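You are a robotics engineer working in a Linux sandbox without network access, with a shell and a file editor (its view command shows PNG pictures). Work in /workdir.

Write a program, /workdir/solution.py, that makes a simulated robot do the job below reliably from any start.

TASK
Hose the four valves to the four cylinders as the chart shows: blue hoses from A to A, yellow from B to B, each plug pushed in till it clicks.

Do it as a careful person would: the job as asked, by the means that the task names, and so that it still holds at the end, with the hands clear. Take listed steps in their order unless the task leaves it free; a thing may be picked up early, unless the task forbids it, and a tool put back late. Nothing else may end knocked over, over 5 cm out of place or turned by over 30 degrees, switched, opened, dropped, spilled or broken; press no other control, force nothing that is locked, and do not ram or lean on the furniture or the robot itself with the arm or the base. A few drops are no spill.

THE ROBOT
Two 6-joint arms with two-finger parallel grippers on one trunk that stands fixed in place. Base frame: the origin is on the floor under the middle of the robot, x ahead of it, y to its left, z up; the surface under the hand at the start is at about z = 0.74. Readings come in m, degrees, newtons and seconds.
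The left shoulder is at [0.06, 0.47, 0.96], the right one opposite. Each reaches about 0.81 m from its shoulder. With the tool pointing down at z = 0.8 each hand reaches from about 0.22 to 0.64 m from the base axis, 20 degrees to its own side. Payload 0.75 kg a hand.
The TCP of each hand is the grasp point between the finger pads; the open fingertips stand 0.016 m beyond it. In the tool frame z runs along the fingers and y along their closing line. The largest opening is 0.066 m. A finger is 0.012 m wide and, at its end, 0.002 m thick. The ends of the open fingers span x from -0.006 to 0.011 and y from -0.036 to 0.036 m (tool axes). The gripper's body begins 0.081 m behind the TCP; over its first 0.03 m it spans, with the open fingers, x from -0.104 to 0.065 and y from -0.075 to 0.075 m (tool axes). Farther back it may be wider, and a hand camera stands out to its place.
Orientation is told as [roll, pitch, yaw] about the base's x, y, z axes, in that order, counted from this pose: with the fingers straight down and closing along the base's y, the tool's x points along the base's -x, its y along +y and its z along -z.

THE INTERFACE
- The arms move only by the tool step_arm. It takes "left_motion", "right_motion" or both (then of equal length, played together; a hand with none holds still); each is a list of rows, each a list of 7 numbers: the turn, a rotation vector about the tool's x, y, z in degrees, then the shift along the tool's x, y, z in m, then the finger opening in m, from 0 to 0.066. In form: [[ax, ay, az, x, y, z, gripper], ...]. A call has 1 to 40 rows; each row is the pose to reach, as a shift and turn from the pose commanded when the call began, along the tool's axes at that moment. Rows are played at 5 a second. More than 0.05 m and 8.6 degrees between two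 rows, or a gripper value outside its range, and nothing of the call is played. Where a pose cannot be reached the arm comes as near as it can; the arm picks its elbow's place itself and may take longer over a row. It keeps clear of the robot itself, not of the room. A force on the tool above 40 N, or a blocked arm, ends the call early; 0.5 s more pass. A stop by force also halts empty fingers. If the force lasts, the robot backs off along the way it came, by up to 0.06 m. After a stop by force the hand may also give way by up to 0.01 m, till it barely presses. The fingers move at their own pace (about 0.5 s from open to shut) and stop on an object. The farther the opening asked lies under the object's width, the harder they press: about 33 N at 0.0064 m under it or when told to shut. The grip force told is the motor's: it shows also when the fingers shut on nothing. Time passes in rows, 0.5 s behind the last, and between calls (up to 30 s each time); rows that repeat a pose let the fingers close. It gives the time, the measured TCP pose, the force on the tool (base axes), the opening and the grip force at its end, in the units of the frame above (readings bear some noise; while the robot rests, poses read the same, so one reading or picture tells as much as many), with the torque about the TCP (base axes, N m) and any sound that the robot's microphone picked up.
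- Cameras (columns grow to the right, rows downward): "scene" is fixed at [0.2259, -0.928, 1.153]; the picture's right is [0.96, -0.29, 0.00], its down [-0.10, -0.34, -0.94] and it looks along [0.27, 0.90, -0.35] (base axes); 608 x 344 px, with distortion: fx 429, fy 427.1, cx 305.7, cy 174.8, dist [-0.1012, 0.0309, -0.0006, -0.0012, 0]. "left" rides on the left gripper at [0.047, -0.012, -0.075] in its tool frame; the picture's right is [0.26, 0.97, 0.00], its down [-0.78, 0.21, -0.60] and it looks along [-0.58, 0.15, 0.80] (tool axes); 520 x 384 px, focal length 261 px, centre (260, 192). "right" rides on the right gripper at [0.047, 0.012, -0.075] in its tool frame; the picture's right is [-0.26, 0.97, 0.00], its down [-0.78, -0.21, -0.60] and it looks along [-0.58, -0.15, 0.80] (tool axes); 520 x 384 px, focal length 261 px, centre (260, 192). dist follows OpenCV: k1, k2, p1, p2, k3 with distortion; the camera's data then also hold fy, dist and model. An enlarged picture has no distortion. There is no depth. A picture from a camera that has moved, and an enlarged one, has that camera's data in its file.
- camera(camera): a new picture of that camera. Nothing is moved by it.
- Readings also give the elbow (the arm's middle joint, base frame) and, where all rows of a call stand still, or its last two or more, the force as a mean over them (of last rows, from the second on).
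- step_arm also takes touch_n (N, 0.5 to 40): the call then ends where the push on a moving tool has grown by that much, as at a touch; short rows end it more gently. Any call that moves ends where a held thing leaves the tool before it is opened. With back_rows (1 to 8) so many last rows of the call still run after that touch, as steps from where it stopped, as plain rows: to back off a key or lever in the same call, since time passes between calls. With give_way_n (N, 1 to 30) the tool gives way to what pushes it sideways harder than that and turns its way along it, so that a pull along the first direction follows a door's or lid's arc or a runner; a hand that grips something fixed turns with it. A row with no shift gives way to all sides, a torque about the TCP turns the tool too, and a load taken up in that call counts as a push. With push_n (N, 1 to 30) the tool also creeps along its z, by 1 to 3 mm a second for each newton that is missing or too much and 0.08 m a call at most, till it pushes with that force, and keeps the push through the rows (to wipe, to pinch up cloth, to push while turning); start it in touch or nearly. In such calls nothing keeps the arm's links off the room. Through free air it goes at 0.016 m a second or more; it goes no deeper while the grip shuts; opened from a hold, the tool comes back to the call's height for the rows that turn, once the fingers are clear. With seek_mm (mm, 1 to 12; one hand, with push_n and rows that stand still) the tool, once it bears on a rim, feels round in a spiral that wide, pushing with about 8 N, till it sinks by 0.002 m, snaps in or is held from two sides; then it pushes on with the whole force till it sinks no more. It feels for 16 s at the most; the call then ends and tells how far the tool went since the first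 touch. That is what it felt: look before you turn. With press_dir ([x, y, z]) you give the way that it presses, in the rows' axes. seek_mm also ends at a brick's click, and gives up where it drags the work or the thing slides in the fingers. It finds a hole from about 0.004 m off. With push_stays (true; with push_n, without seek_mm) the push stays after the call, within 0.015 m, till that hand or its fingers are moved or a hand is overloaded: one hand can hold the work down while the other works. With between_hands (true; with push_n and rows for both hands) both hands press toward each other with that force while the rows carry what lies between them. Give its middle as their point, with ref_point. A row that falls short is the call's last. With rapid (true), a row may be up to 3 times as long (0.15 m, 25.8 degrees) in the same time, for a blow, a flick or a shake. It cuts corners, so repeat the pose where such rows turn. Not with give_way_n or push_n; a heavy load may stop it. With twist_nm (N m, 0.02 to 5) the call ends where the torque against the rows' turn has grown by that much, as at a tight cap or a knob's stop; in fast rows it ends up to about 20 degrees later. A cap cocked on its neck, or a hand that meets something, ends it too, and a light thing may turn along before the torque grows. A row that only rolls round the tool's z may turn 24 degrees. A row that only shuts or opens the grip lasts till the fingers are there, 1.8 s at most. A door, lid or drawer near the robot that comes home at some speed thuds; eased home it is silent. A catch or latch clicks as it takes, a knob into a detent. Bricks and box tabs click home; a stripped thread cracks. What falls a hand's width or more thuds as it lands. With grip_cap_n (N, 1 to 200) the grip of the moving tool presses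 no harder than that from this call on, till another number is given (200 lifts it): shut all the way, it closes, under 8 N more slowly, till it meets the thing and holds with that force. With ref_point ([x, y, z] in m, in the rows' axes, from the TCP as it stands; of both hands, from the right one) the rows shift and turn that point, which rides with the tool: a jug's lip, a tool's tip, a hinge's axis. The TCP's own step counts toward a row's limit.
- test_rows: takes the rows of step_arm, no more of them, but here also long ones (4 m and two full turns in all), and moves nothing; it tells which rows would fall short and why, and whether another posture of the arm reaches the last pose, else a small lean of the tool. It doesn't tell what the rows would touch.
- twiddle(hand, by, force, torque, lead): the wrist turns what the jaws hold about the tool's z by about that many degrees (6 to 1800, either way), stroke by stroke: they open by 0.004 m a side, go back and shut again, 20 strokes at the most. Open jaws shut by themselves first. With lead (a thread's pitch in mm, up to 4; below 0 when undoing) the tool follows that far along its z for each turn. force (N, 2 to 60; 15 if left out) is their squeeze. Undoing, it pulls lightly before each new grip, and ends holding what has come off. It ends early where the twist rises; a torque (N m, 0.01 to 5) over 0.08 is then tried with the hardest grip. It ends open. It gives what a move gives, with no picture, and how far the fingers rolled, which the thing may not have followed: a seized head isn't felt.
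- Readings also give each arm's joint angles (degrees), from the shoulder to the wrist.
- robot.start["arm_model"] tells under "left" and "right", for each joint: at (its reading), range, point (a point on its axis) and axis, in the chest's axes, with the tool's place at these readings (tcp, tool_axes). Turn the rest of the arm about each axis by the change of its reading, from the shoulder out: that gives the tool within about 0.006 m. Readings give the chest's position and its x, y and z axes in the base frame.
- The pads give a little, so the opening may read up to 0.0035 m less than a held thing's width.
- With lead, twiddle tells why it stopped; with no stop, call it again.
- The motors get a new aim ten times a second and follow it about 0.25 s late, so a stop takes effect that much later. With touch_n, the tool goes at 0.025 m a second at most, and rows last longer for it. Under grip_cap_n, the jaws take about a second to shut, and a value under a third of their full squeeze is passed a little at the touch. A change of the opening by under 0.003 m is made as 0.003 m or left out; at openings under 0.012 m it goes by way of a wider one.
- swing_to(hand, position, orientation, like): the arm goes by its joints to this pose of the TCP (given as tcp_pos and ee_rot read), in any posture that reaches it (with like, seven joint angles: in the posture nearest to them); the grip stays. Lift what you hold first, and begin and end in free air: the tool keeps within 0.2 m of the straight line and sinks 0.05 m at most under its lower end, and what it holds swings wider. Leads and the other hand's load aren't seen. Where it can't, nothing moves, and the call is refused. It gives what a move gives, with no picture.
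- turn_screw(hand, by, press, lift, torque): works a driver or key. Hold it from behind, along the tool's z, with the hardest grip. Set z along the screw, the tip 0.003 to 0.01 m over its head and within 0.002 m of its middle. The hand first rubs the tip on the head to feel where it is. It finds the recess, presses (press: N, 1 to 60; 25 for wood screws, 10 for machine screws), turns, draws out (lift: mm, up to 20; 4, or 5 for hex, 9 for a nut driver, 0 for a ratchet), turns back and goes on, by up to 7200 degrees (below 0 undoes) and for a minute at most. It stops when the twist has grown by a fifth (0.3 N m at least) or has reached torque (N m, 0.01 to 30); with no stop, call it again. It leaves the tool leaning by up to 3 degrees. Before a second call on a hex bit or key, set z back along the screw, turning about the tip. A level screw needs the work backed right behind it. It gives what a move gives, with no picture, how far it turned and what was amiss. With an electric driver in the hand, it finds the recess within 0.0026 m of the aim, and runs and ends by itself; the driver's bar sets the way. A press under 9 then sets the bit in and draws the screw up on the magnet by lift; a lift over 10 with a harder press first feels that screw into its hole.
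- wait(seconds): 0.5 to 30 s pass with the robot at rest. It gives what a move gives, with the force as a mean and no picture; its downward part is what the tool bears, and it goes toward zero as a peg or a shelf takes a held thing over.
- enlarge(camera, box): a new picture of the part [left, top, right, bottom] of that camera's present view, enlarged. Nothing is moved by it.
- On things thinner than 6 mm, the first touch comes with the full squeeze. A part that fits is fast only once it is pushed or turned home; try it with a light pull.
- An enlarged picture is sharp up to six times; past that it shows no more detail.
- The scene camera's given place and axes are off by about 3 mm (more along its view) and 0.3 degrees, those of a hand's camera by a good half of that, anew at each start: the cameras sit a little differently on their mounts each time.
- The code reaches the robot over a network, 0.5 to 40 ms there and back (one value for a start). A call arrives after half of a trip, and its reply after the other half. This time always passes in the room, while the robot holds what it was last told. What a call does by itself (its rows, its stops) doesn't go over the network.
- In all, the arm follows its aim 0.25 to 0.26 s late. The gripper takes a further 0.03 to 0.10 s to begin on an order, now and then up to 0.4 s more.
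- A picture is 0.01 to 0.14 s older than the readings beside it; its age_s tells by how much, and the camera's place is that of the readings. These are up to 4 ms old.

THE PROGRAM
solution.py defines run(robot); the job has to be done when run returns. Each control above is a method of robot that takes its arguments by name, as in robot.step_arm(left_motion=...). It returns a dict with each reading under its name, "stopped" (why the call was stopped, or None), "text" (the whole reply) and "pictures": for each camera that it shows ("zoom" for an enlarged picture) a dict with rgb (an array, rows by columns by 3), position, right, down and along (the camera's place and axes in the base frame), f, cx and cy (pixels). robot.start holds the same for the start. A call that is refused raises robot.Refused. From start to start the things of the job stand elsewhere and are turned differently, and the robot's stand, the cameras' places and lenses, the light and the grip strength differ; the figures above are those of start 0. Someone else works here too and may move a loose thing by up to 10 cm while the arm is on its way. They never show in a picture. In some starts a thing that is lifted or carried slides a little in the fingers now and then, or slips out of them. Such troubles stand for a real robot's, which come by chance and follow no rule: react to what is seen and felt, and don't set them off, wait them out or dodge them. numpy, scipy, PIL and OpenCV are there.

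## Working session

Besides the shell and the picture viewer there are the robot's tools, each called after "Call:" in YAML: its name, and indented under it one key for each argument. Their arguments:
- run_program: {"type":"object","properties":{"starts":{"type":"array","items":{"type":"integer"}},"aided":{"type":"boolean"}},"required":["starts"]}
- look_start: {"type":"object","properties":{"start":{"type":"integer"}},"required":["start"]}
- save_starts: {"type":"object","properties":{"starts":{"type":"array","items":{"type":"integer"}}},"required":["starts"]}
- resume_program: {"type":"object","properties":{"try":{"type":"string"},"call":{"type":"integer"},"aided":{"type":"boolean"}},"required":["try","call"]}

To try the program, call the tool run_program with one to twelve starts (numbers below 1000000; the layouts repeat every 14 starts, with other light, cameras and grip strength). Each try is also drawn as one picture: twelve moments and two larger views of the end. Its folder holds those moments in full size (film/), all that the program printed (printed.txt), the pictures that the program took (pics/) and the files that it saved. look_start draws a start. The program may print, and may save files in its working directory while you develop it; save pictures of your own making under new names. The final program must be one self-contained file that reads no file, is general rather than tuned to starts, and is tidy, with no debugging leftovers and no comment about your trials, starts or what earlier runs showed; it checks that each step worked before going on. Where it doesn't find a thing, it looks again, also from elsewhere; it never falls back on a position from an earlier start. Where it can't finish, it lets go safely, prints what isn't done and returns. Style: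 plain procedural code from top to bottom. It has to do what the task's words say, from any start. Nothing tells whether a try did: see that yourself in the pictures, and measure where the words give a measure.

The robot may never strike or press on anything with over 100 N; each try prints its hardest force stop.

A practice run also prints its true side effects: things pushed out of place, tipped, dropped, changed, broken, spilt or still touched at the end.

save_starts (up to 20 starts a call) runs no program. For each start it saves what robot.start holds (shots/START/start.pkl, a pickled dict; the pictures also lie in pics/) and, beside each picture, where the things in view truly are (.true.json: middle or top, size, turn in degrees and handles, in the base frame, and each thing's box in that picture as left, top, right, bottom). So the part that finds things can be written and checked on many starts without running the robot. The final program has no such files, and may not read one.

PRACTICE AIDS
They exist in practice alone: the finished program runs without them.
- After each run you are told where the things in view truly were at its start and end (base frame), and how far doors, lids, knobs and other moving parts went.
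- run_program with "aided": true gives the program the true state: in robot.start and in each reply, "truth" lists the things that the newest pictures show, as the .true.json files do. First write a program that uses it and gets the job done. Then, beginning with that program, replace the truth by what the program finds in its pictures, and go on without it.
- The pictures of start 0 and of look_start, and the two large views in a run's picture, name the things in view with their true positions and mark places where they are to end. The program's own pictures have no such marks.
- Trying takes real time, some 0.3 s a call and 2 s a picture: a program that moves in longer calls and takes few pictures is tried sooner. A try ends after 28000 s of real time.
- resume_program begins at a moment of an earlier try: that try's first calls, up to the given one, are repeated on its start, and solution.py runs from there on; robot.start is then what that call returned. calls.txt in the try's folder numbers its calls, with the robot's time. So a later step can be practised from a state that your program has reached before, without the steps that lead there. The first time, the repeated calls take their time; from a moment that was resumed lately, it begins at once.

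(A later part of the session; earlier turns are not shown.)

View /workdir/m.png

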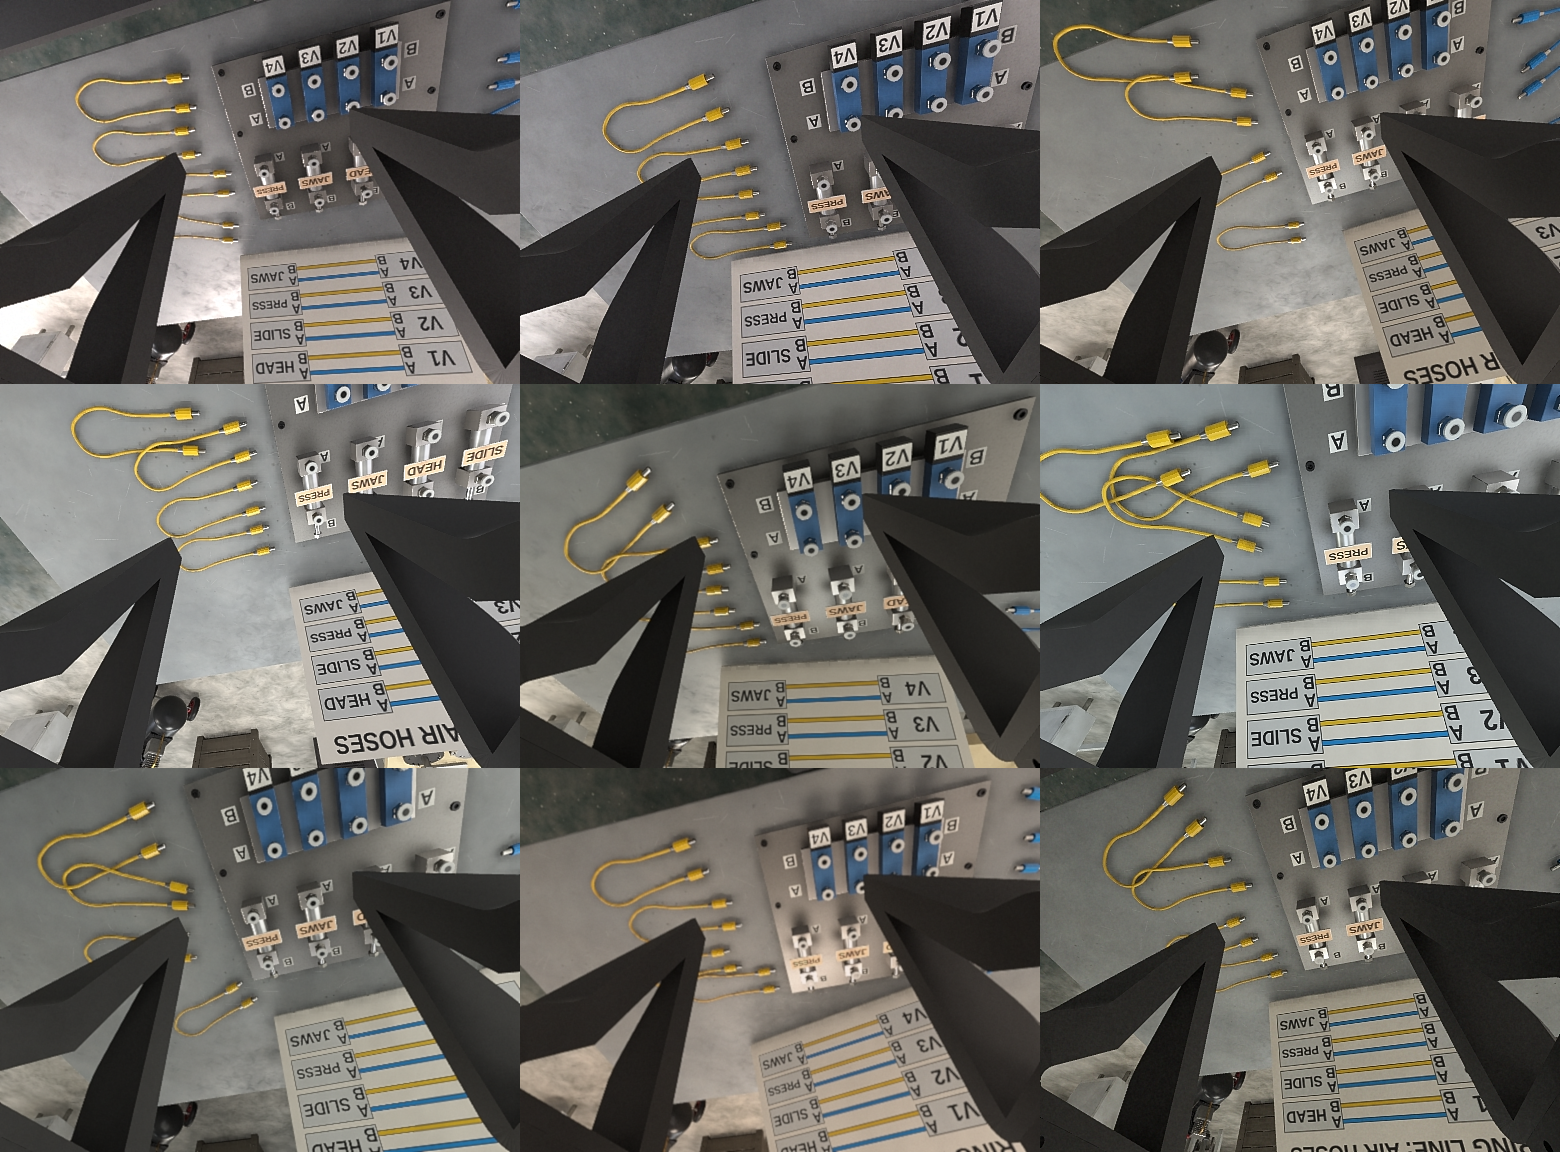

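```bash
cd /workdir; cat > lib0.py <<'EOF'
import numpy as np, cv2
from scipy.spatial.transform import Rotation as Rot
R0=np.diag([-1.,1.,-1.])
def rpy2R(rpy): return Rot.from_euler('xyz',rpy,degrees=True).as_matrix()@R0
def R2rpy(R): return Rot.from_matrix(R@R0.T).as_euler('xyz',degrees=True)
def Rx(a): c,s=np.cos(np.radians(a)),np.sin(np.radians(a)); return np.array([[1,0,0],[0,c,-s],[0,s,c]])
def Ry(a): c,s=np.cos(np.radians(a)),np.sin(np.radians(a)); return np.array([[c,0,s],[0,1,0],[-s,0,c]])
def Rz(a): c,s=np.cos(np.radians(a)),np.sin(np.radians(a)); return np.array([[c,-s,0],[s,c,0],[0,0,1]])
SG={'left':-1,'right':1}
LO=np.array([-175,-104,2,-175,-105,-175.]);HI=np.array([175,70,178,175,126,175.])
def fk(h,q):
    s=SG[h]; p=np.array([0.06,-0.47*s,0.96])
    R=Rz(s*q[0])@Ry(q[1]); p=p+R@[0.0595,0,0.3]
    R=R@Ry(q[2]); p=p+R@[0,0,0.3]
    R=R@Rz(s*q[3])@Ry(q[4])@Rz(s*q[5])
    return p+R@[0,0,0.1998],R
def ik(h,p,R):
    s=SG[h]; w=np.array(p)-R[:,2]*0.1998-[0.06,-0.47*s,0.96]
    L1=np.hypot(0.0595,0.3);L2=0.3;off=np.degrees(np.arctan2(0.0595,0.3))
    d=np.linalg.norm(w); c=(d*d-L1*L1-L2*L2)/(2*L1*L2)
    if abs(c)>1: return []
    e=np.arccos(c); q1=np.degrees(np.arctan2(w[1],w[0]))
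    a=np.degrees(np.arctan2(np.hypot(w[0],w[1]),w[2])-np.arctan2(L2*np.sin(e),L1+L2*np.cos(e)))
    q2=a-off; q4=np.degrees(e)+off
    M=(Rz(q1)@Ry(q2+q4)).T@R
    b=np.degrees(np.arccos(np.clip(M[2,2],-1,1))); a5=np.degrees(np.arctan2(M[1,2],M[0,2])); a7=np.degrees(np.arctan2(M[2,1],-M[2,0]))
    wr=lambda x:(x+180)%360-180
    out=[np.array([s*q1,q2,q4,s*a5,b,s*a7]),np.array([s*q1,q2,q4,s*wr(a5+180),-b,s*wr(a7+180)])]
    return [q for q in out if (q>=LO).all() and (q<=HI).all()]
def tool(z,xhint):
    z=np.array(z,float);z/=np.linalg.norm(z);x=np.array(xhint,float);x-=z*(x@z);x/=np.linalg.norm(x)
    return np.c_[x,np.cross(z,x),z]
EOF
python3 -c "
from lib0 import *
import pickle
np.set_printoptions(precision=4,suppress=True)
for i in range(3):
  s=pickle.load(open(f'shots/{i}/start.pkl','rb'))
  for h in ['left','right']:
    q=np.delete(s['arm_model'][h]['at'],2); p,R=fk(h,q); print(p-s[h+'_tcp_pos'],R2rpy(R)-s[h+'_ee_rot'],ik(h,p,R)[0]-q)
for p,r in [([0.45,-0.03,0.92],[0,20,0]),([0.45,-0.08,0.9],[0,10,0]),([0.48,-0.1,0.9],[20,20,0]),([0.45,-0.05,0.9],[20,25,0])]:
  print(ik('right',p,rpy2R(r)))
"
cat lib0.py > solution.py; cat >> solution.py <<'EOF'
def run(robot):
    r=robot.swing_to(hand='left',position=[0.33,0.3,1.0],orientation=[0,0,0])
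    r=robot.swing_to(hand='right',position=[0.48,-0.1,0.9],orientation=[20,20,0])
    print(r['text'])
    r=robot.camera(camera='right')
    print(r['text'],r.keys())
    r=robot.enlarge(camera='right',box=[130,20,390,212])
    print(r['text'],{k:(v if k!='rgb' else v.shape) for k,v in r['pictures']['zoom'].items()})
    r=robot.enlarge(camera='right',box=[0,0,520,384])
    print(r['text'],{k:(v if k!='rgb' else v.shape) for k,v in r['pictures']['zoom'].items()})
    r=robot.enlarge(camera='scene',box=[230,140,420,250])
    print(r['text'],{k:(v if k!='rgb' else v.shape) for k,v in r['pictures']['zoom'].items()})
    r=robot.step_arm(right_motion=[[0,0,0,0,0,0,0.02]]*3)
    print(r['text'],r['pictures'].keys())
    r=robot.swing_to(hand='right',position=[0.40,-0.35,0.87],orientation=[0,0,0])
    r=robot.enlarge(camera='scene',box=[200,0,470,250])
    r=robot.enlarge(camera='right',box=[0,0,520,384])
    r=robot.swing_to(hand='right',position=[0.40,-0.35,0.87],orientation=[0,0,90])
    r=robot.enlarge(camera='scene',box=[200,0,470,250])
    r=robot.enlarge(camera='scene',box=[260,235,340,285])
EOF
```

```text
[ 0.      0.0001 -0.0001] [ 0.0057  0.0648 -0.0069] [-0.  0.  0. -0. -0.  0.]
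[-0.0001  0.      0.0001] [0.0509 0.0528 0.0249] [ 0.  0. -0. -0.  0.  0.]
[-0.      0.0003  0.    ] [-0.0248  0.0294 -0.0327] [-0.  0. -0. -0.  0.  0.]
[-0.0002 -0.0003  0.0001] [0.0091 0.0836 0.025 ] [ 0. -0.  0.  0.  0. -0.]
[-0.0006  0.0002  0.    ] [-0.0054  0.052  -0.0336] [ 0.  0. -0. -0.  0.  0.]
[-0.0002  0.     -0.0001] [0.0152 0.038  0.0649] [ 0. -0.  0.  0. -0.  0.]
[]
[array([42.5615, 53.5516, 35.2266,  6.8215, 98.5614, 43.145 ]), array([  42.5615,   53.5516,   35.2266, -173.1785,  -98.5614, -136.855 ])]
[array([31.9228, 51.3645, 43.3015, 27.4083, 91.1345, 34.6223]), array([  31.9228,   51.3645,   43.3015, -152.5917,  -91.1345, -145.3777])]
[array([36.8429, 58.291 , 31.1175, 31.0418, 96.9798, 43.4242]), array([  36.8429,   58.291 ,   31.1175, -148.9582,  -96.9798, -136.5758])]
```

Call:
run_program:
  starts: [0]

```text
start 0: the program ran to its end; ended at 9 s after 13 calls; force stops 0; side effects: none; picture: runs/003_start0/film.png
truly, at the start (base frame, m): blue air hose middle [0.386, 0.311, 0.743]; blue hose plug middle [0.362, 0.211, 0.746], turned 5.0 degrees; blue hose plug middle [0.406, 0.211, 0.746], turned 13.0 degrees; blue air hose middle [0.473, 0.282, 0.743]; blue hose plug middle [0.441, 0.186, 0.746], turned 0.0 degrees; blue hose plug middle [0.484, 0.181, 0.746], turned 8.0 degrees; blue air hose middle [0.578, 0.277, 0.744]; blue hose plug middle [0.536, 0.183, 0.746], turned 169.0 degrees; blue hose plug middle [0.577, 0.176, 0.746], turned 167.0 degrees; blue air hose middle [0.631, 0.24, 0.744]; blue hose plug middle [0.62, 0.135, 0.746], turned 4.0 degrees; blue hose plug middle [0.66, 0.147, 0.746], turned 0.0 degrees; yellow air hose middle [0.381, -0.386, 0.743]; yellow hose plug middle [0.357, -0.287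, 0.746], turned 5.0 degrees; yellow hose plug middle [0.401, -0.286, 0.746], turned 178.0 degrees; yellow air hose middle [0.477, -0.366, 0.743]
truly, at the end (base frame, m): blue air hose middle [0.386, 0.311, 0.743]; blue hose plug middle [0.362, 0.211, 0.746], turned 5.0 degrees; blue hose plug middle [0.406, 0.211, 0.746], turned 13.0 degrees; blue air hose middle [0.473, 0.282, 0.743]; blue hose plug middle [0.441, 0.186, 0.746], turned 0.0 degrees; blue hose plug middle [0.484, 0.181, 0.746], turned 8.0 degrees; blue air hose middle [0.578, 0.277, 0.744]; blue hose plug middle [0.536, 0.183, 0.746], turned 169.0 degrees; blue hose plug middle [0.577, 0.176, 0.746], turned 167.0 degrees; blue air hose middle [0.631, 0.24, 0.744]; blue hose plug middle [0.62, 0.135, 0.746], turned 4.0 degrees; blue hose plug middle [0.66, 0.147, 0.746], turned 0.0 degrees; yellow air hose middle [0.381, -0.386, 0.743]; yellow hose plug middle [0.357, -0.287, 0.746], turned 5.0 degrees; yellow hose plug middle [0.401, -0.286, 0.746], turned 178.0 degrees; yellow air hose middle [0.477, -0.366, 0.743]
time_s: 3.1
left_tcp_pos: [0.329, 0.2992, 0.9933]
left_ee_rot: [0.7, 1.0, -0.2]
left_force: [7.2, -5.5, 2.8]
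left_moment: [0.14, 0.05, 0.13]
left_opening: 0.066
left_finger_force: 0.0
left_joint angles: [32.4, -5.3, 0.0, 109.0, 0.0, 77.6, 32.1]
left_elbow: [0.087, 0.4529, 1.2639]
right_tcp_pos: [0.4763, -0.102, 0.8885]
right_ee_rot: [18.7, 20.8, -0.6]
right_force: [-15.7, -9.6, -0.3]
right_moment: [-0.1, -0.16, -0.16]
right_opening: 0.066
right_finger_force: 0.1
right_joint angles: [32.1, 51.6, 0.0, 44.9, 26.8, 90.5, 34.7]
right_elbow: [0.29, -0.3251, 1.1]
chest position: [0.0, -0.0001, 0.9599]
chest axes: [[1.0, 0.0, 0.0], [0.0, 1.0, 0.0], [0.0, 0.0, 1.0]]
taken dict_keys(['stopped', 'text', 'taken', 'pictures'])
2.00 times; it has an f, cx and cy of its own {'position': array([ 0.4587, -0.1143,  0.9764]), 'right': array([0.3583, 0.9121, 0.1995]), 'down': array([ 0.8995, -0.3945,  0.1878]), 'along': array([ 0.25  ,  0.1122, -0.9617]), 'f': 521.7, 'cx': 260.0, 'cy': 344.0, 'age_s': 0.017, 'rgb': (384, 520, 3)}
1.00 times; it has an f, cx and cy of its own {'position': array([ 0.4588, -0.1142,  0.9764]), 'right': array([0.3582, 0.912 , 0.2   ]), 'down': array([ 0.8996, -0.3945,  0.1875]), 'along': array([ 0.2499,  0.1127, -0.9617]), 'f': 260.9, 'cx': 260.0, 'cy': 192.0, 'age_s': 0.037, 'rgb': (384, 520, 3)}
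3.10 times; it has an f, cx and cy of its own {'position': array([ 0.2259, -0.928 ,  1.153 ]), 'right': array([ 0.9568, -0.2907,  0.    ]), 'down': array([-0.1027, -0.3381, -0.9355]), 'along': array([ 0.2719,  0.8951, -0.3534]), 'f': 1328.0, 'cx': 242.7, 'cy': 108.9, 'age_s': 0.032, 'rgb': (346, 608, 3)}
time_s: 4.7
left_tcp_pos: [0.3289, 0.2994, 0.9933]
left_ee_rot: [0.7, 1.1, -0.2]
left_force: [6.5, -5.3, 2.2]
left_mean force: [6.95, -6.02, 1.64]
left_moment: [0.12, 0.01, 0.1]
left_opening: 0.066
left_finger_force: 0.0
left_joint angles: [32.4, -5.3, 0.0, 109.1, 0.0, 77.5, 32.1]
left_elbow: [0.087, 0.4529, 1.2639]
right_tcp_pos: [0.4763, -0.1011, 0.8895]
right_ee_rot: [18.9, 21.2, -0.2]
right_force: [-17.3, -10.3, -0.3]
right_mean force: [-16.5, -10.09, -0.78]
right_moment: [0.12, -0.16, 0.0]
right_opening: 0.0204
right_finger_force: 0.1
right_joint angles: [32.1, 52.2, 0.0, 43.7, 27.2, 91.4, 34.7]
right_elbow: [0.2919, -0.325, 1.0969]
right joints allow a turn about the tool's z of: [140.0, -210.0]
chest position: [0.0, -0.0001, 0.9599]
chest axes: [[1.0, 0.0, 0.0], [0.0, 1.0, 0.0], [0.0, 0.0, 1.0]] dict_keys([])
```

```bash
cd /workdir; ls runs/003_start0 runs/003_start0/pics runs/003_start0/film; cat runs/003_start0/calls.txt | cut -c1-150
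cat > mont.py <<'EOF'
import sys
from PIL import Image, ImageDraw
def mont(files,out='/workdir/m.png',cols=3,scale=1.0):
    ims=[Image.open(f).convert('RGB') for f in files]
    w=int(max(i.width for i in ims)*scale);h=int(max(i.height for i in ims)*scale)
    W=Image.new('RGB',(w*cols,h*((len(ims)+cols-1)//cols)))
    for k,(i,f) in enumerate(zip(ims,files)):
        i=i.resize((int(i.width*scale),int(i.height*scale)),Image.LANCZOS)
        ImageDraw.Draw(i).text((2,2),f.split('/')[-1],fill=(255,0,255))
        W.paste(i,((k%cols)*w,(k//cols)*h))
    W.save(out)
if __name__=='__main__':
    mont(sys.argv[3:],cols=int(sys.argv[1]),scale=float(sys.argv[2]))
EOF
python3 mont.py 3 1 $(ls runs/003_start0/pics/*.png | grep -v 000_)
```

```text
runs/003_start0:
calls.txt
film
film.png
pics
printed.txt
solution.py

runs/003_start0/film:
00_0s.png
01_0s.png
02_0s.png
03_7s.png
04_7s.png
05_7s.png
06_7s.png
07_7s.png
08_7s.png
09_9s.png
10_9s.png
11_9s.png

runs/003_start0/pics:
000_left.json
000_left.png
000_right.json
000_right.png
000_scene.json
000_scene.png
003_right.json
003_right.png
004_zoom.json
004_zoom.png
005_zoom.json
005_zoom.png
006_zoom.json
006_zoom.png
010_zoom.json
010_zoom.png
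011_zoom.json
011_zoom.png
013_zoom.json
013_zoom.png
014_zoom.json
014_zoom.png
1 1.6 s swing_to
2 3.1 s swing_to
3 3.1 s camera
4 3.1 s enlarge
5 3.1 s enlarge
6 3.1 s enlarge
7 4.7 s step_arm
8 6.8 s swing_to
9 6.8 s enlarge
10 6.8 s enlarge
11 8.6 s swing_to
12 8.6 s enlarge
13 8.6 s enlarge
```

View /workdir/m.png

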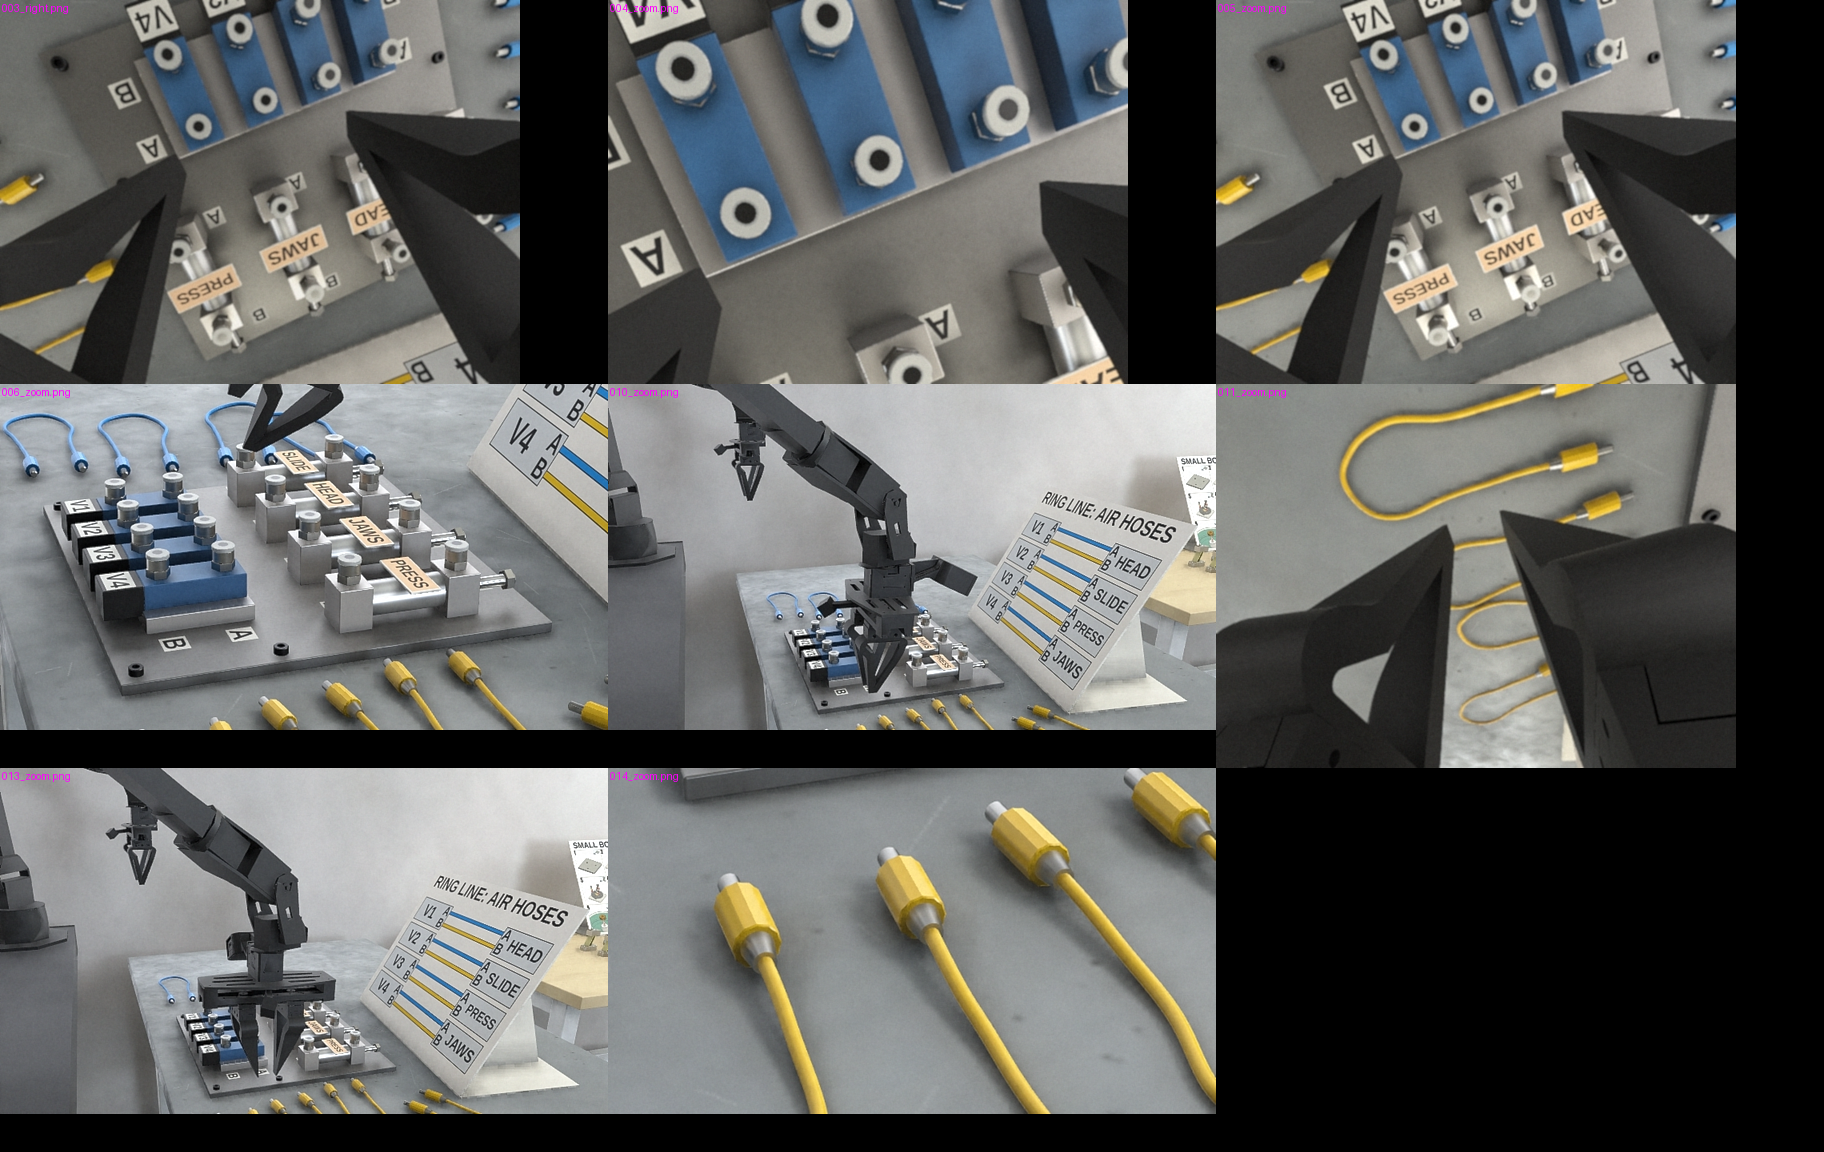

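```bash
cd /workdir; cat > lib1.py <<'EOF'
import time,pickle
np.set_printoptions(precision=4,suppress=True,linewidth=150)
class S: pass
st=S()
def init(robot):
    st.robot=robot; st.r=robot.start; st.cmd={h:meas(h) for h in SG}; st.op={h:robot.start[h+'_opening'] for h in SG}
def meas(h): return np.array(st.r[h+'_tcp_pos']),rpy2R(st.r[h+'_ee_rot'])
def swing(h,p,R,**k):
    st.r=st.robot.swing_to(hand=h,position=[float(x) for x in p],orientation=[float(x) for x in R2rpy(R)],**k); st.cmd[h]=(np.array(p,float),R)
def move(h,p,R=None,op=None,v=0.03,w=7,hold=0,**k):
    p0,Rc=st.cmd[h]; R=Rc if R is None else R
    if op is not None: st.op[h]=op
    d=Rc.T@(np.array(p)-p0); rv=Rot.from_matrix(Rc.T@R).as_rotvec(degrees=True)
    n=max(1,int(np.ceil(max(np.linalg.norm(d)/v,np.linalg.norm(rv)/w))))
    rows=[[float(x) for x in np.r_[rv*min(i,n)/n,d*min(i,n)/n,st.op[h]]] for i in range(1,n+1+hold)]
    st.r=st.robot.step_arm(**{h+'_motion':rows},**k); st.cmd[h]=(np.array(p,float),R)
    if st.r['stopped']: print('STOP',st.r['stopped'])
    return st.r
def qs(h): return np.delete(st.r[h+'_joint angles'],2)
def zoom(c,box): return st.robot.enlarge(camera=c,box=[int(b) for b in box])['pictures']['zoom']
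EOF
cat lib0.py lib1.py > solution.py; cat >> solution.py <<'EOF'
def run(robot):
    init(robot); h='right'
    R=Rz(45)@rpy2R([0,-35,0]); p=np.array([0.5,-0.03,0.9])
    swing(h,p,R)
    def show(tag):
        qc=ik(h,*st.cmd[h])[0]; m=meas(h); qm=ik(h,*m)[0]
        print(tag,st.r['time_s'],'cmd',np.round((st.cmd[h][0]-p)*1000,1),'meas',np.round((m[0]-p)*1000,1),'dq',np.round(qc-qm,2),st.r[h+'_force'])
    show('swing')
    for i in range(3):
        st.r=robot.wait(seconds=1); show('wait')
    t=time.time()
    for ax in range(3):
      for k in [2,4,6,8,10,8,6,4,2,0,-2,0]:
        move(h,p+np.eye(3)[ax]*k*0.001); show('step')
    print(time.time()-t)
    move(h,p+[0,0,0.05]); show('up')
    move(h,p); show('down')
    move(h,p,hold=5); show('hold')
    st.r=robot.wait(seconds=5); show('wait')
EOF
```

```text
(no output)
```

Call:
run_program:
  starts: [0]

```text
start 0: the program ran to its end; ended at 41 s after 44 calls; force stops 0; side effects: none; picture: runs/004_start0/film.png
truly, at the start (base frame, m): blue air hose middle [0.386, 0.311, 0.743]; blue hose plug middle [0.362, 0.211, 0.746], turned 5.0 degrees; blue hose plug middle [0.406, 0.211, 0.746], turned 13.0 degrees; blue air hose middle [0.473, 0.282, 0.743]; blue hose plug middle [0.441, 0.186, 0.746], turned 0.0 degrees; blue hose plug middle [0.484, 0.181, 0.746], turned 8.0 degrees; blue air hose middle [0.578, 0.277, 0.744]; blue hose plug middle [0.536, 0.183, 0.746], turned 169.0 degrees; blue hose plug middle [0.577, 0.176, 0.746], turned 167.0 degrees; blue air hose middle [0.631, 0.24, 0.744]; blue hose plug middle [0.62, 0.135, 0.746], turned 4.0 degrees; blue hose plug middle [0.66, 0.147, 0.746], turned 0.0 degrees; yellow air hose middle [0.381, -0.386, 0.743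]; yellow hose plug middle [0.357, -0.287, 0.746], turned 5.0 degrees; yellow hose plug middle [0.401, -0.286, 0.746], turned 178.0 degrees; yellow air hose middle [0.477, -0.366, 0.743]
truly, at the end (base frame, m): blue air hose middle [0.386, 0.311, 0.743]; blue hose plug middle [0.362, 0.211, 0.746], turned 5.0 degrees; blue hose plug middle [0.406, 0.211, 0.746], turned 13.0 degrees; blue air hose middle [0.473, 0.282, 0.743]; blue hose plug middle [0.441, 0.186, 0.746], turned 0.0 degrees; blue hose plug middle [0.484, 0.181, 0.746], turned 8.0 degrees; blue air hose middle [0.578, 0.277, 0.744]; blue hose plug middle [0.536, 0.183, 0.746], turned 169.0 degrees; blue hose plug middle [0.577, 0.176, 0.746], turned 167.0 degrees; blue air hose middle [0.631, 0.24, 0.744]; blue hose plug middle [0.62, 0.135, 0.746], turned 4.0 degrees; blue hose plug middle [0.66, 0.147, 0.746], turned 0.0 degrees; yellow air hose middle [0.381, -0.386, 0.743]; yellow hose plug middle [0.357, -0.287, 0.746], turned 5.0 degrees; yellow hose plug middle [0.401, -0.286, 0.746], turned 178.0 degrees; yellow air hose middle [0.477, -0.366, 0.743]
]
step 19.1 cmd [0. 8. 0.] meas [ -1.2   4.7 -13.3] dq [ 0.11 -1.12  0.05  0.1  -0.73  0.09] [1.1, 2.2, 2.9]
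step 19.9 cmd [0. 6. 0.] meas [ -2.1   4.2 -14.8] dq [-0.1  -1.36  0.23  0.4  -0.77 -0.41] [5.8, 6.2, 1.8]
step 20.6 cmd [0. 4. 0.] meas [ -3.3   3.  -18.4] dq [-0.2  -1.67  0.13  0.24 -0.56 -0.28] [6.5, 7.7, 0.2]
step 21.3 cmd [0. 2. 0.] meas [ -4.9   1.8 -21.5] dq [-0.37 -1.93  0.08  0.31 -0.55 -0.4 ] [8.7, 9.9, -1.4]
step 22.0 cmd [0. 0. 0.] meas [ -4.9  -0.1 -23.6] dq [-0.38 -2.2   0.21  0.33 -0.61 -0.42] [9.9, 11.6, -2.1]
step 22.7 cmd [ 0. -2.  0.] meas [ -4.8  -3.2 -25.1] dq [-0.27 -2.27  0.09  0.17 -0.62 -0.27] [11.1, 12.1, -2.4]
step 23.4 cmd [0. 0. 0.] meas [ -4.8  -3.3 -25. ] dq [-0.1  -1.97 -0.43 -0.   -0.4   0.  ] [2.6, 3.8, -5.5]
step 24.2 cmd [0. 0. 2.] meas [ -5.1  -3.6 -25.1] dq [-0.1  -2.08 -0.62 -0.   -0.2   0.  ] [2.9, 3.2, -4.8]
step 24.9 cmd [0. 0. 4.] meas [ -5.2  -4.1 -24.8] dq [-0.07 -2.2  -0.67 -0.03 -0.23  0.05] [4.2, 3.5, -5.8]
step 25.6 cmd [0. 0. 6.] meas [ -6.   -4.7 -24.4] dq [-0.08 -2.25 -0.81 -0.02 -0.35  0.03] [0.6, 1.3, -6.0]
step 26.3 cmd [0. 0. 8.] meas [ -5.6  -4.6 -22.7] dq [-0.06 -2.32 -0.73 -0.04 -0.35  0.06] [-0.9, 1.0, -6.4]
step 27.0 cmd [ 0.  0. 10.] meas [ -5.7  -4.5 -19.8] dq [-0.07 -2.18 -0.83 -0.02 -0.29  0.04] [1.4, 1.7, -5.0]
step 27.7 cmd [0. 0. 8.] meas [ -5.2  -4.2 -18.9] dq [-0.06 -2.05 -0.53 -0.04 -0.63  0.06] [0.7, -0.3, -4.1]
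step 28.4 cmd [0. 0. 6.] meas [ -4.5  -3.4 -18.1] dq [-0.07 -1.88 -0.41 -0.03 -0.51  0.05] [5.6, 5.6, -2.8]
step 29.2 cmd [0. 0. 4.] meas [ -4.   -2.9 -17.6] dq [-0.07 -1.71 -0.32 -0.03 -0.47  0.05] [4.2, 4.0, -1.1]
step 29.9 cmd [0. 0. 2.] meas [ -3.5  -2.4 -17.2] dq [-0.07 -1.59 -0.13 -0.03 -0.58  0.05] [4.9, 5.4, -0.6]
step 30.6 cmd [0. 0. 0.] meas [ -3.1  -2.  -17.2] dq [-0.07 -1.43 -0.13 -0.03 -0.44  0.05] [7.0, 7.8, 0.8]
step 31.3 cmd [ 0.  0. -2.] meas [ -2.9  -1.9 -16.8] dq [-0.06 -1.25  0.   -0.04 -0.65  0.07] [3.9, 4.3, 1.9]
step 32.0 cmd [0. 0. 0.] meas [ -2.9  -2.  -16.8] dq [-0.05 -1.38 -0.17 -0.05 -0.35  0.08] [1.6, 2.7, 0.3]
13.549817562103271
up 32.9 cmd [ 0.  0. 50.] meas [-3.8 -3.1 19.9] dq [-0.03 -2.22 -0.83 -0.05 -0.15  0.09] [1.1, 1.6, -5.7]
down 33.9 cmd [0. 0. 0.] meas [-1.4 -0.7 -7.4] dq [-0.03 -0.76  0.35 -0.06 -0.79  0.11] [1.0, 1.4, 4.0]
hold 35.6 cmd [0. 0. 0.] meas [-1.6 -0.9 -8.3] dq [-0.07 -0.77  0.18  0.15 -0.61 -0.1 ] [1.8, 1.4, 3.2]
wait 41.1 cmd [0. 0. 0.] meas [-1.7 -1.2 -9.6] dq [-0.06 -0.9   0.23  0.13 -0.73 -0.07] [0.0, -0.1, 3.2]
```

```bash
cd /workdir; cat $(ls -d runs/* | tail -1)/printed.txt | head -12
```

```text
swing 1.7 cmd [0. 0. 0.] meas [ -3.3  -6.3 -13.9] dq [ 0.17 -0.59 -0.93  0.13 -0.58 -0.38] [-8.9, -9.7, 0.8]
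wait 3.2 cmd [0. 0. 0.] meas [ -2.9  -5.8 -13.8] dq [ 0.16 -0.67 -0.82  0.14 -0.52 -0.4 ] [-7.9, -8.5, 1.7]
wait 4.7 cmd [0. 0. 0.] meas [ -2.6  -5.6 -13.8] dq [ 0.19 -0.74 -0.69  0.02 -0.57 -0.19] [-9.1, -8.5, 1.3]
wait 6.2 cmd [0. 0. 0.] meas [ -2.5  -5.4 -13.7] dq [ 0.18 -0.73 -0.73  0.03 -0.45 -0.2 ] [-6.9, -7.2, 1.6]
step 6.9 cmd [2. 0. 0.] meas [ -1.7  -4.4 -13. ] dq [ 0.01 -0.6  -0.85  0.18 -0.35 -0.3 ] [-10.3, -9.0, 0.6]
step 7.6 cmd [4. 0. 0.] meas [ -0.8  -3.3 -13.2] dq [-0.14 -0.56 -0.99  0.24 -0.15 -0.39] [-10.0, -9.4, 0.1]
step 8.3 cmd [6. 0. 0.] meas [  0.1  -2.1 -12.7] dq [-0.3  -0.58 -0.82  0.3  -0.4  -0.49] [-10.5, -9.1, 1.0]
step 9.1 cmd [8. 0. 0.] meas [  2.1  -1.8 -13.5] dq [-0.3  -0.67 -0.8   0.22 -0.32 -0.34] [-9.6, -9.0, 0.2]
step 9.8 cmd [10.  0.  0.] meas [  4.1  -2.2 -12.7] dq [-0.31 -0.55 -0.86  0.4  -0.39 -0.49] [-10.5, -9.1, 0.5]
step 10.5 cmd [8. 0. 0.] meas [  4.2  -2.2 -12.7] dq [-0.14 -0.86 -0.31  0.25 -0.64 -0.23] [-4.0, -3.1, 2.3]
step 11.2 cmd [6. 0. 0.] meas [  4.1  -2.7 -13.9] dq [ 0.03 -1.11 -0.14  0.15 -0.46  0.07] [5.8, 5.0, 2.6]
step 11.9 cmd [4. 0. 0.] meas [  3.3  -3.8 -16.3] dq [ 0.17 -1.44  0.09  0.21 -0.65 -0.02] [7.3, 4.5, 0.7]
```

```bash
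cd /workdir; cat >> lib1.py <<'EOF'
BAND=np.array([0.28,0.85,0.55,0.28,0.3,0.42])
def near(h,p,R,q0):
    c=ik(h,p,R)
    return min(c,key=lambda q:np.abs(q-q0).sum()) if c else None
def qmeas(h): return near(h,*meas(h),qs(h))
def sag(h,q):
    r=np.linalg.norm((fk(h,q)[0]-[0.06,-0.47*SG[h],0])[:2])
    return np.array([0,-1.4*r/0.62,-0.3,0,-0.45,0])
def goto(h,p,R,op=None,n=3,tol=0.0012,**k):
    qt=near(h,p,R,qs(h)); extra=np.zeros(6); last=np.zeros(6)
    for i in range(n):
        e=qt-qmeas(h); d=np.sign(e)*(np.abs(e)>0.08)
        if i: extra+=np.where(d==last,e,0)
        qc=qt+sag(h,qt)+BAND*d+extra; last=d
        move(h,*fk(h,qc),op=op,**k)
        err=meas(h)[0]-p
        print('  goto',i,np.round(err*1000,1),np.round(qt-qmeas(h),2))
        if np.linalg.norm(err)<tol or st.r['stopped']: break
def proj(pic,P):
    d=np.asarray(P)-pic['position']; z=d@pic['along']
    return np.stack([pic['cx']+pic['f']*(d@pic['right'])/z,pic['cy']+pic['f']*(d@pic['down'])/z],-1)
def zoomat(c,P,half):
    pic=st.robot.start['pictures']['scene']; u=proj(pic,P); s=half*pic['f']/((np.asarray(P)-pic['position'])@pic['along'])
    return zoom(c,[max(0,u[0]-s*1.77),max(0,u[1]-s),min(608,u[0]+s*1.77),min(344,u[1]+s)])
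EOF
cat lib0.py lib1.py > solution.py; cat >> solution.py <<'EOF'
def run(robot):
    init(robot); h='right'
    swing('left',[0.3,0.4,1.05],rpy2R([0,0,0]))
    P=np.array([0.45,-0.3,1.0])
    for yaw in [-20,70]:
        swing(h,P,rpy2R([0,0,yaw])); move(h,P,op=0.013,hold=2)
        print(meas(h)); zoomat('scene',P+[0,0,0.06],0.1)
    R=Rz(90)@rpy2R([0,0,0]); p=np.array([0.357,-0.287,0.756])
    goto(h,p+[0,0,0.05],R,op=0.035)
    robot.camera(camera=h)
    goto(h,p,R); zoomat('scene',p,0.04)
    move(h,st.cmd[h][0],op=0.0,hold=4); print(st.r['right_opening'],st.r['right_finger_force'])
    robot.camera(camera=h)
    for z in [0.85,0.97]:
        move(h,[0.357,-0.287,z],v=0.02); robot.camera(camera='scene')
    R2=Rz(45)@rpy2R([0,-45,0])
    move(h,[0.42,-0.2,1.15],R2,v=0.02)
    for i in range(4):
        robot.camera(camera='scene'); robot.wait(seconds=0.5+i)
EOF
```

```text
(no output)
```

Call:
run_program:
  starts: [0]

```text
start 0: the program ran to its end; ended at 30 s after 28 calls; force stops 0; side effects: rig yellow pluga is still touched; picture: runs/005_start0/film.png
truly, at the start (base frame, m): blue air hose middle [0.386, 0.311, 0.743]; blue hose plug middle [0.362, 0.211, 0.746], turned 5.0 degrees; blue hose plug middle [0.406, 0.211, 0.746], turned 13.0 degrees; blue air hose middle [0.473, 0.282, 0.743]; blue hose plug middle [0.441, 0.186, 0.746], turned 0.0 degrees; blue hose plug middle [0.484, 0.181, 0.746], turned 8.0 degrees; blue air hose middle [0.578, 0.277, 0.744]; blue hose plug middle [0.536, 0.183, 0.746], turned 169.0 degrees; blue hose plug middle [0.577, 0.176, 0.746], turned 167.0 degrees; blue air hose middle [0.631, 0.24, 0.744]; blue hose plug middle [0.62, 0.135, 0.746], turned 4.0 degrees; blue hose plug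 middle [0.66, 0.147, 0.746], turned 0.0 degrees; yellow air hose middle [0.381, -0.386, 0.743]; yellow hose plug middle [0.357, -0.287, 0.746], turned 5.0 degrees; yellow hose plug middle [0.401, -0.286, 0.746], turned 178.0 degrees; yellow air hose middle [0.477, -0.366, 0.743]
truly, at the end (base frame, m): blue air hose middle [0.386, 0.311, 0.743]; blue hose plug middle [0.362, 0.211, 0.746], turned 5.0 degrees; blue hose plug middle [0.406, 0.211, 0.746], turned 13.0 degrees; blue air hose middle [0.473, 0.282, 0.743]; blue hose plug middle [0.441, 0.186, 0.746], turned 0.0 degrees; blue hose plug middle [0.484, 0.181, 0.746], turned 8.0 degrees; blue air hose middle [0.578, 0.277, 0.744]; blue hose plug middle [0.536, 0.183, 0.746], turned 169.0 degrees; blue hose plug middle [0.577, 0.176, 0.746], turned 167.0 degrees; blue air hose middle [0.631, 0.24, 0.744]; blue hose plug middle [0.62, 0.135, 0.746], turned 4.0 degrees; blue hose plug middle [0.66, 0.147, 0.746], turned 0.0 degrees; yellow air hose middle [0.392, -0.219, 0.956]; yellow hose plug middle [0.429, -0.195, 1.124], turned 46.0 degrees; yellow hose plug middle [0.4, -0.233, 0.776], turned 51.0 degrees; yellow air hose middle [0.477, -0.366, 0.743]
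(array([ 0.4465, -0.3014,  0.9924]), array([[-0.9407,  0.3385, -0.0211],
       [ 0.3387,  0.9409, -0.0072],
       [ 0.0175, -0.014 , -0.9998]]))
(array([ 0.447 , -0.3015,  0.9926]), array([[-0.3453, -0.9383, -0.0196],
       [-0.9384,  0.3455, -0.0077],
       [ 0.014 ,  0.0157, -0.9998]]))
  goto 0 [-0.9  0.3 -1.9] [-0.12 -0.2  -0.2   0.    0.4  -0.12]
  goto 1 [1.1 1.  2.1] [ 0.01  0.3   0.07 -0.15  0.04  0.32]
  goto 2 [ 1.8 -0.5 -0.9] [ 0.09 -0.21  0.1   0.36  0.31  0.02]
  goto 0 [-1.  0.  0.] [-0.05  0.2  -0.42 -0.12  0.49 -0.05]
0.0116 33.4
```

```bash
cd /workdir; d=$(ls -d runs/* | tail -1); python3 mont.py 3 1 $(ls $d/pics/*.png | grep -v 000_)
```

```text
(no output)
```

View /workdir/m.png

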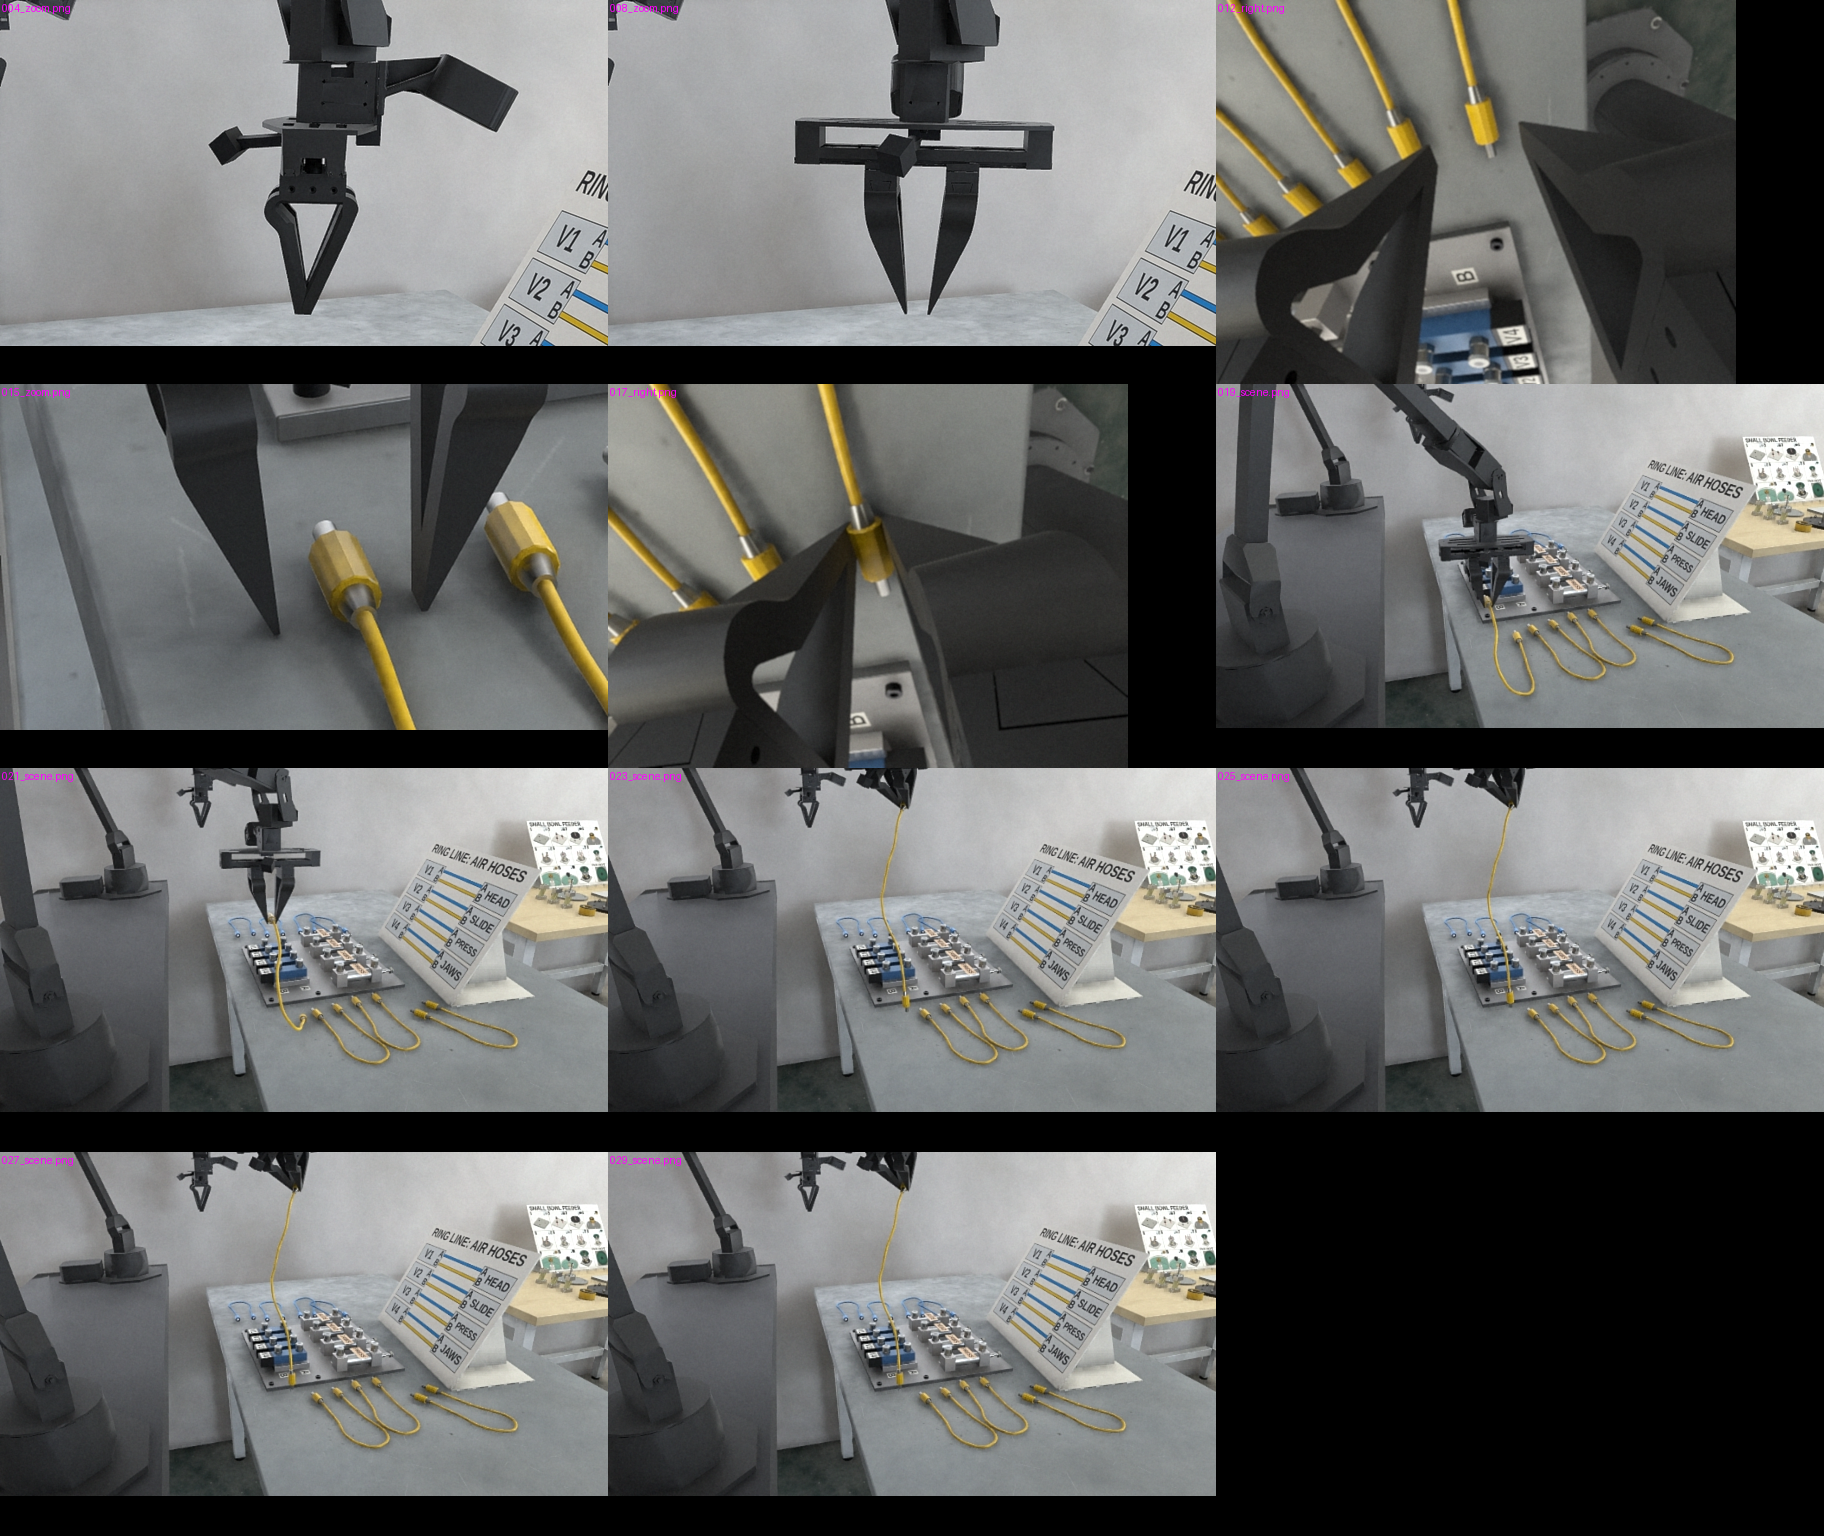

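```bash
cd /workdir; cat >> lib1.py <<'EOF'
def cam_mount(h):
    s=st.robot.start; p=s['pictures'][h]; R=rpy2R(s[h+'_ee_rot'])
    return R.T@(p['position']-s[h+'_tcp_pos']),R.T@np.c_[p['right'],p['down'],p['along']]
def aim(h,R,target,px,dist):
    t,C=cam_mount(h); ray=np.array([(px[0]-260)/261,(px[1]-192)/261,1]); ray/=np.linalg.norm(ray)
    return np.array(target)-R@(C@ray*dist+t)
EOF
cat lib0.py lib1.py > solution.py; cat >> solution.py <<'EOF'
def run(robot):
    init(robot)
    swing('left',[0.3,0.4,1.05],rpy2R([0,0,0]))
    swing('right',[0.3,-0.3,1.05],rpy2R([0,0,0]))
    zoomat('scene',[0.48,0,0.77],0.11)
    for h in SG:
        s=SG[h]
        for rpy,px,d in [([15*s,10,0],(260,170),0.3)]:
            R=rpy2R(rpy); p=aim(h,R,[0.48,0,0.78],px,d)
            print(p,ik(h,p,R))
            swing(h,p,R); robot.camera(camera=h); zoom(h,[130,70,390,262])
        swing(h,[0.3,-0.35*s,1.05],rpy2R([0,0,0]))
EOF
```

```text
(no output)
```

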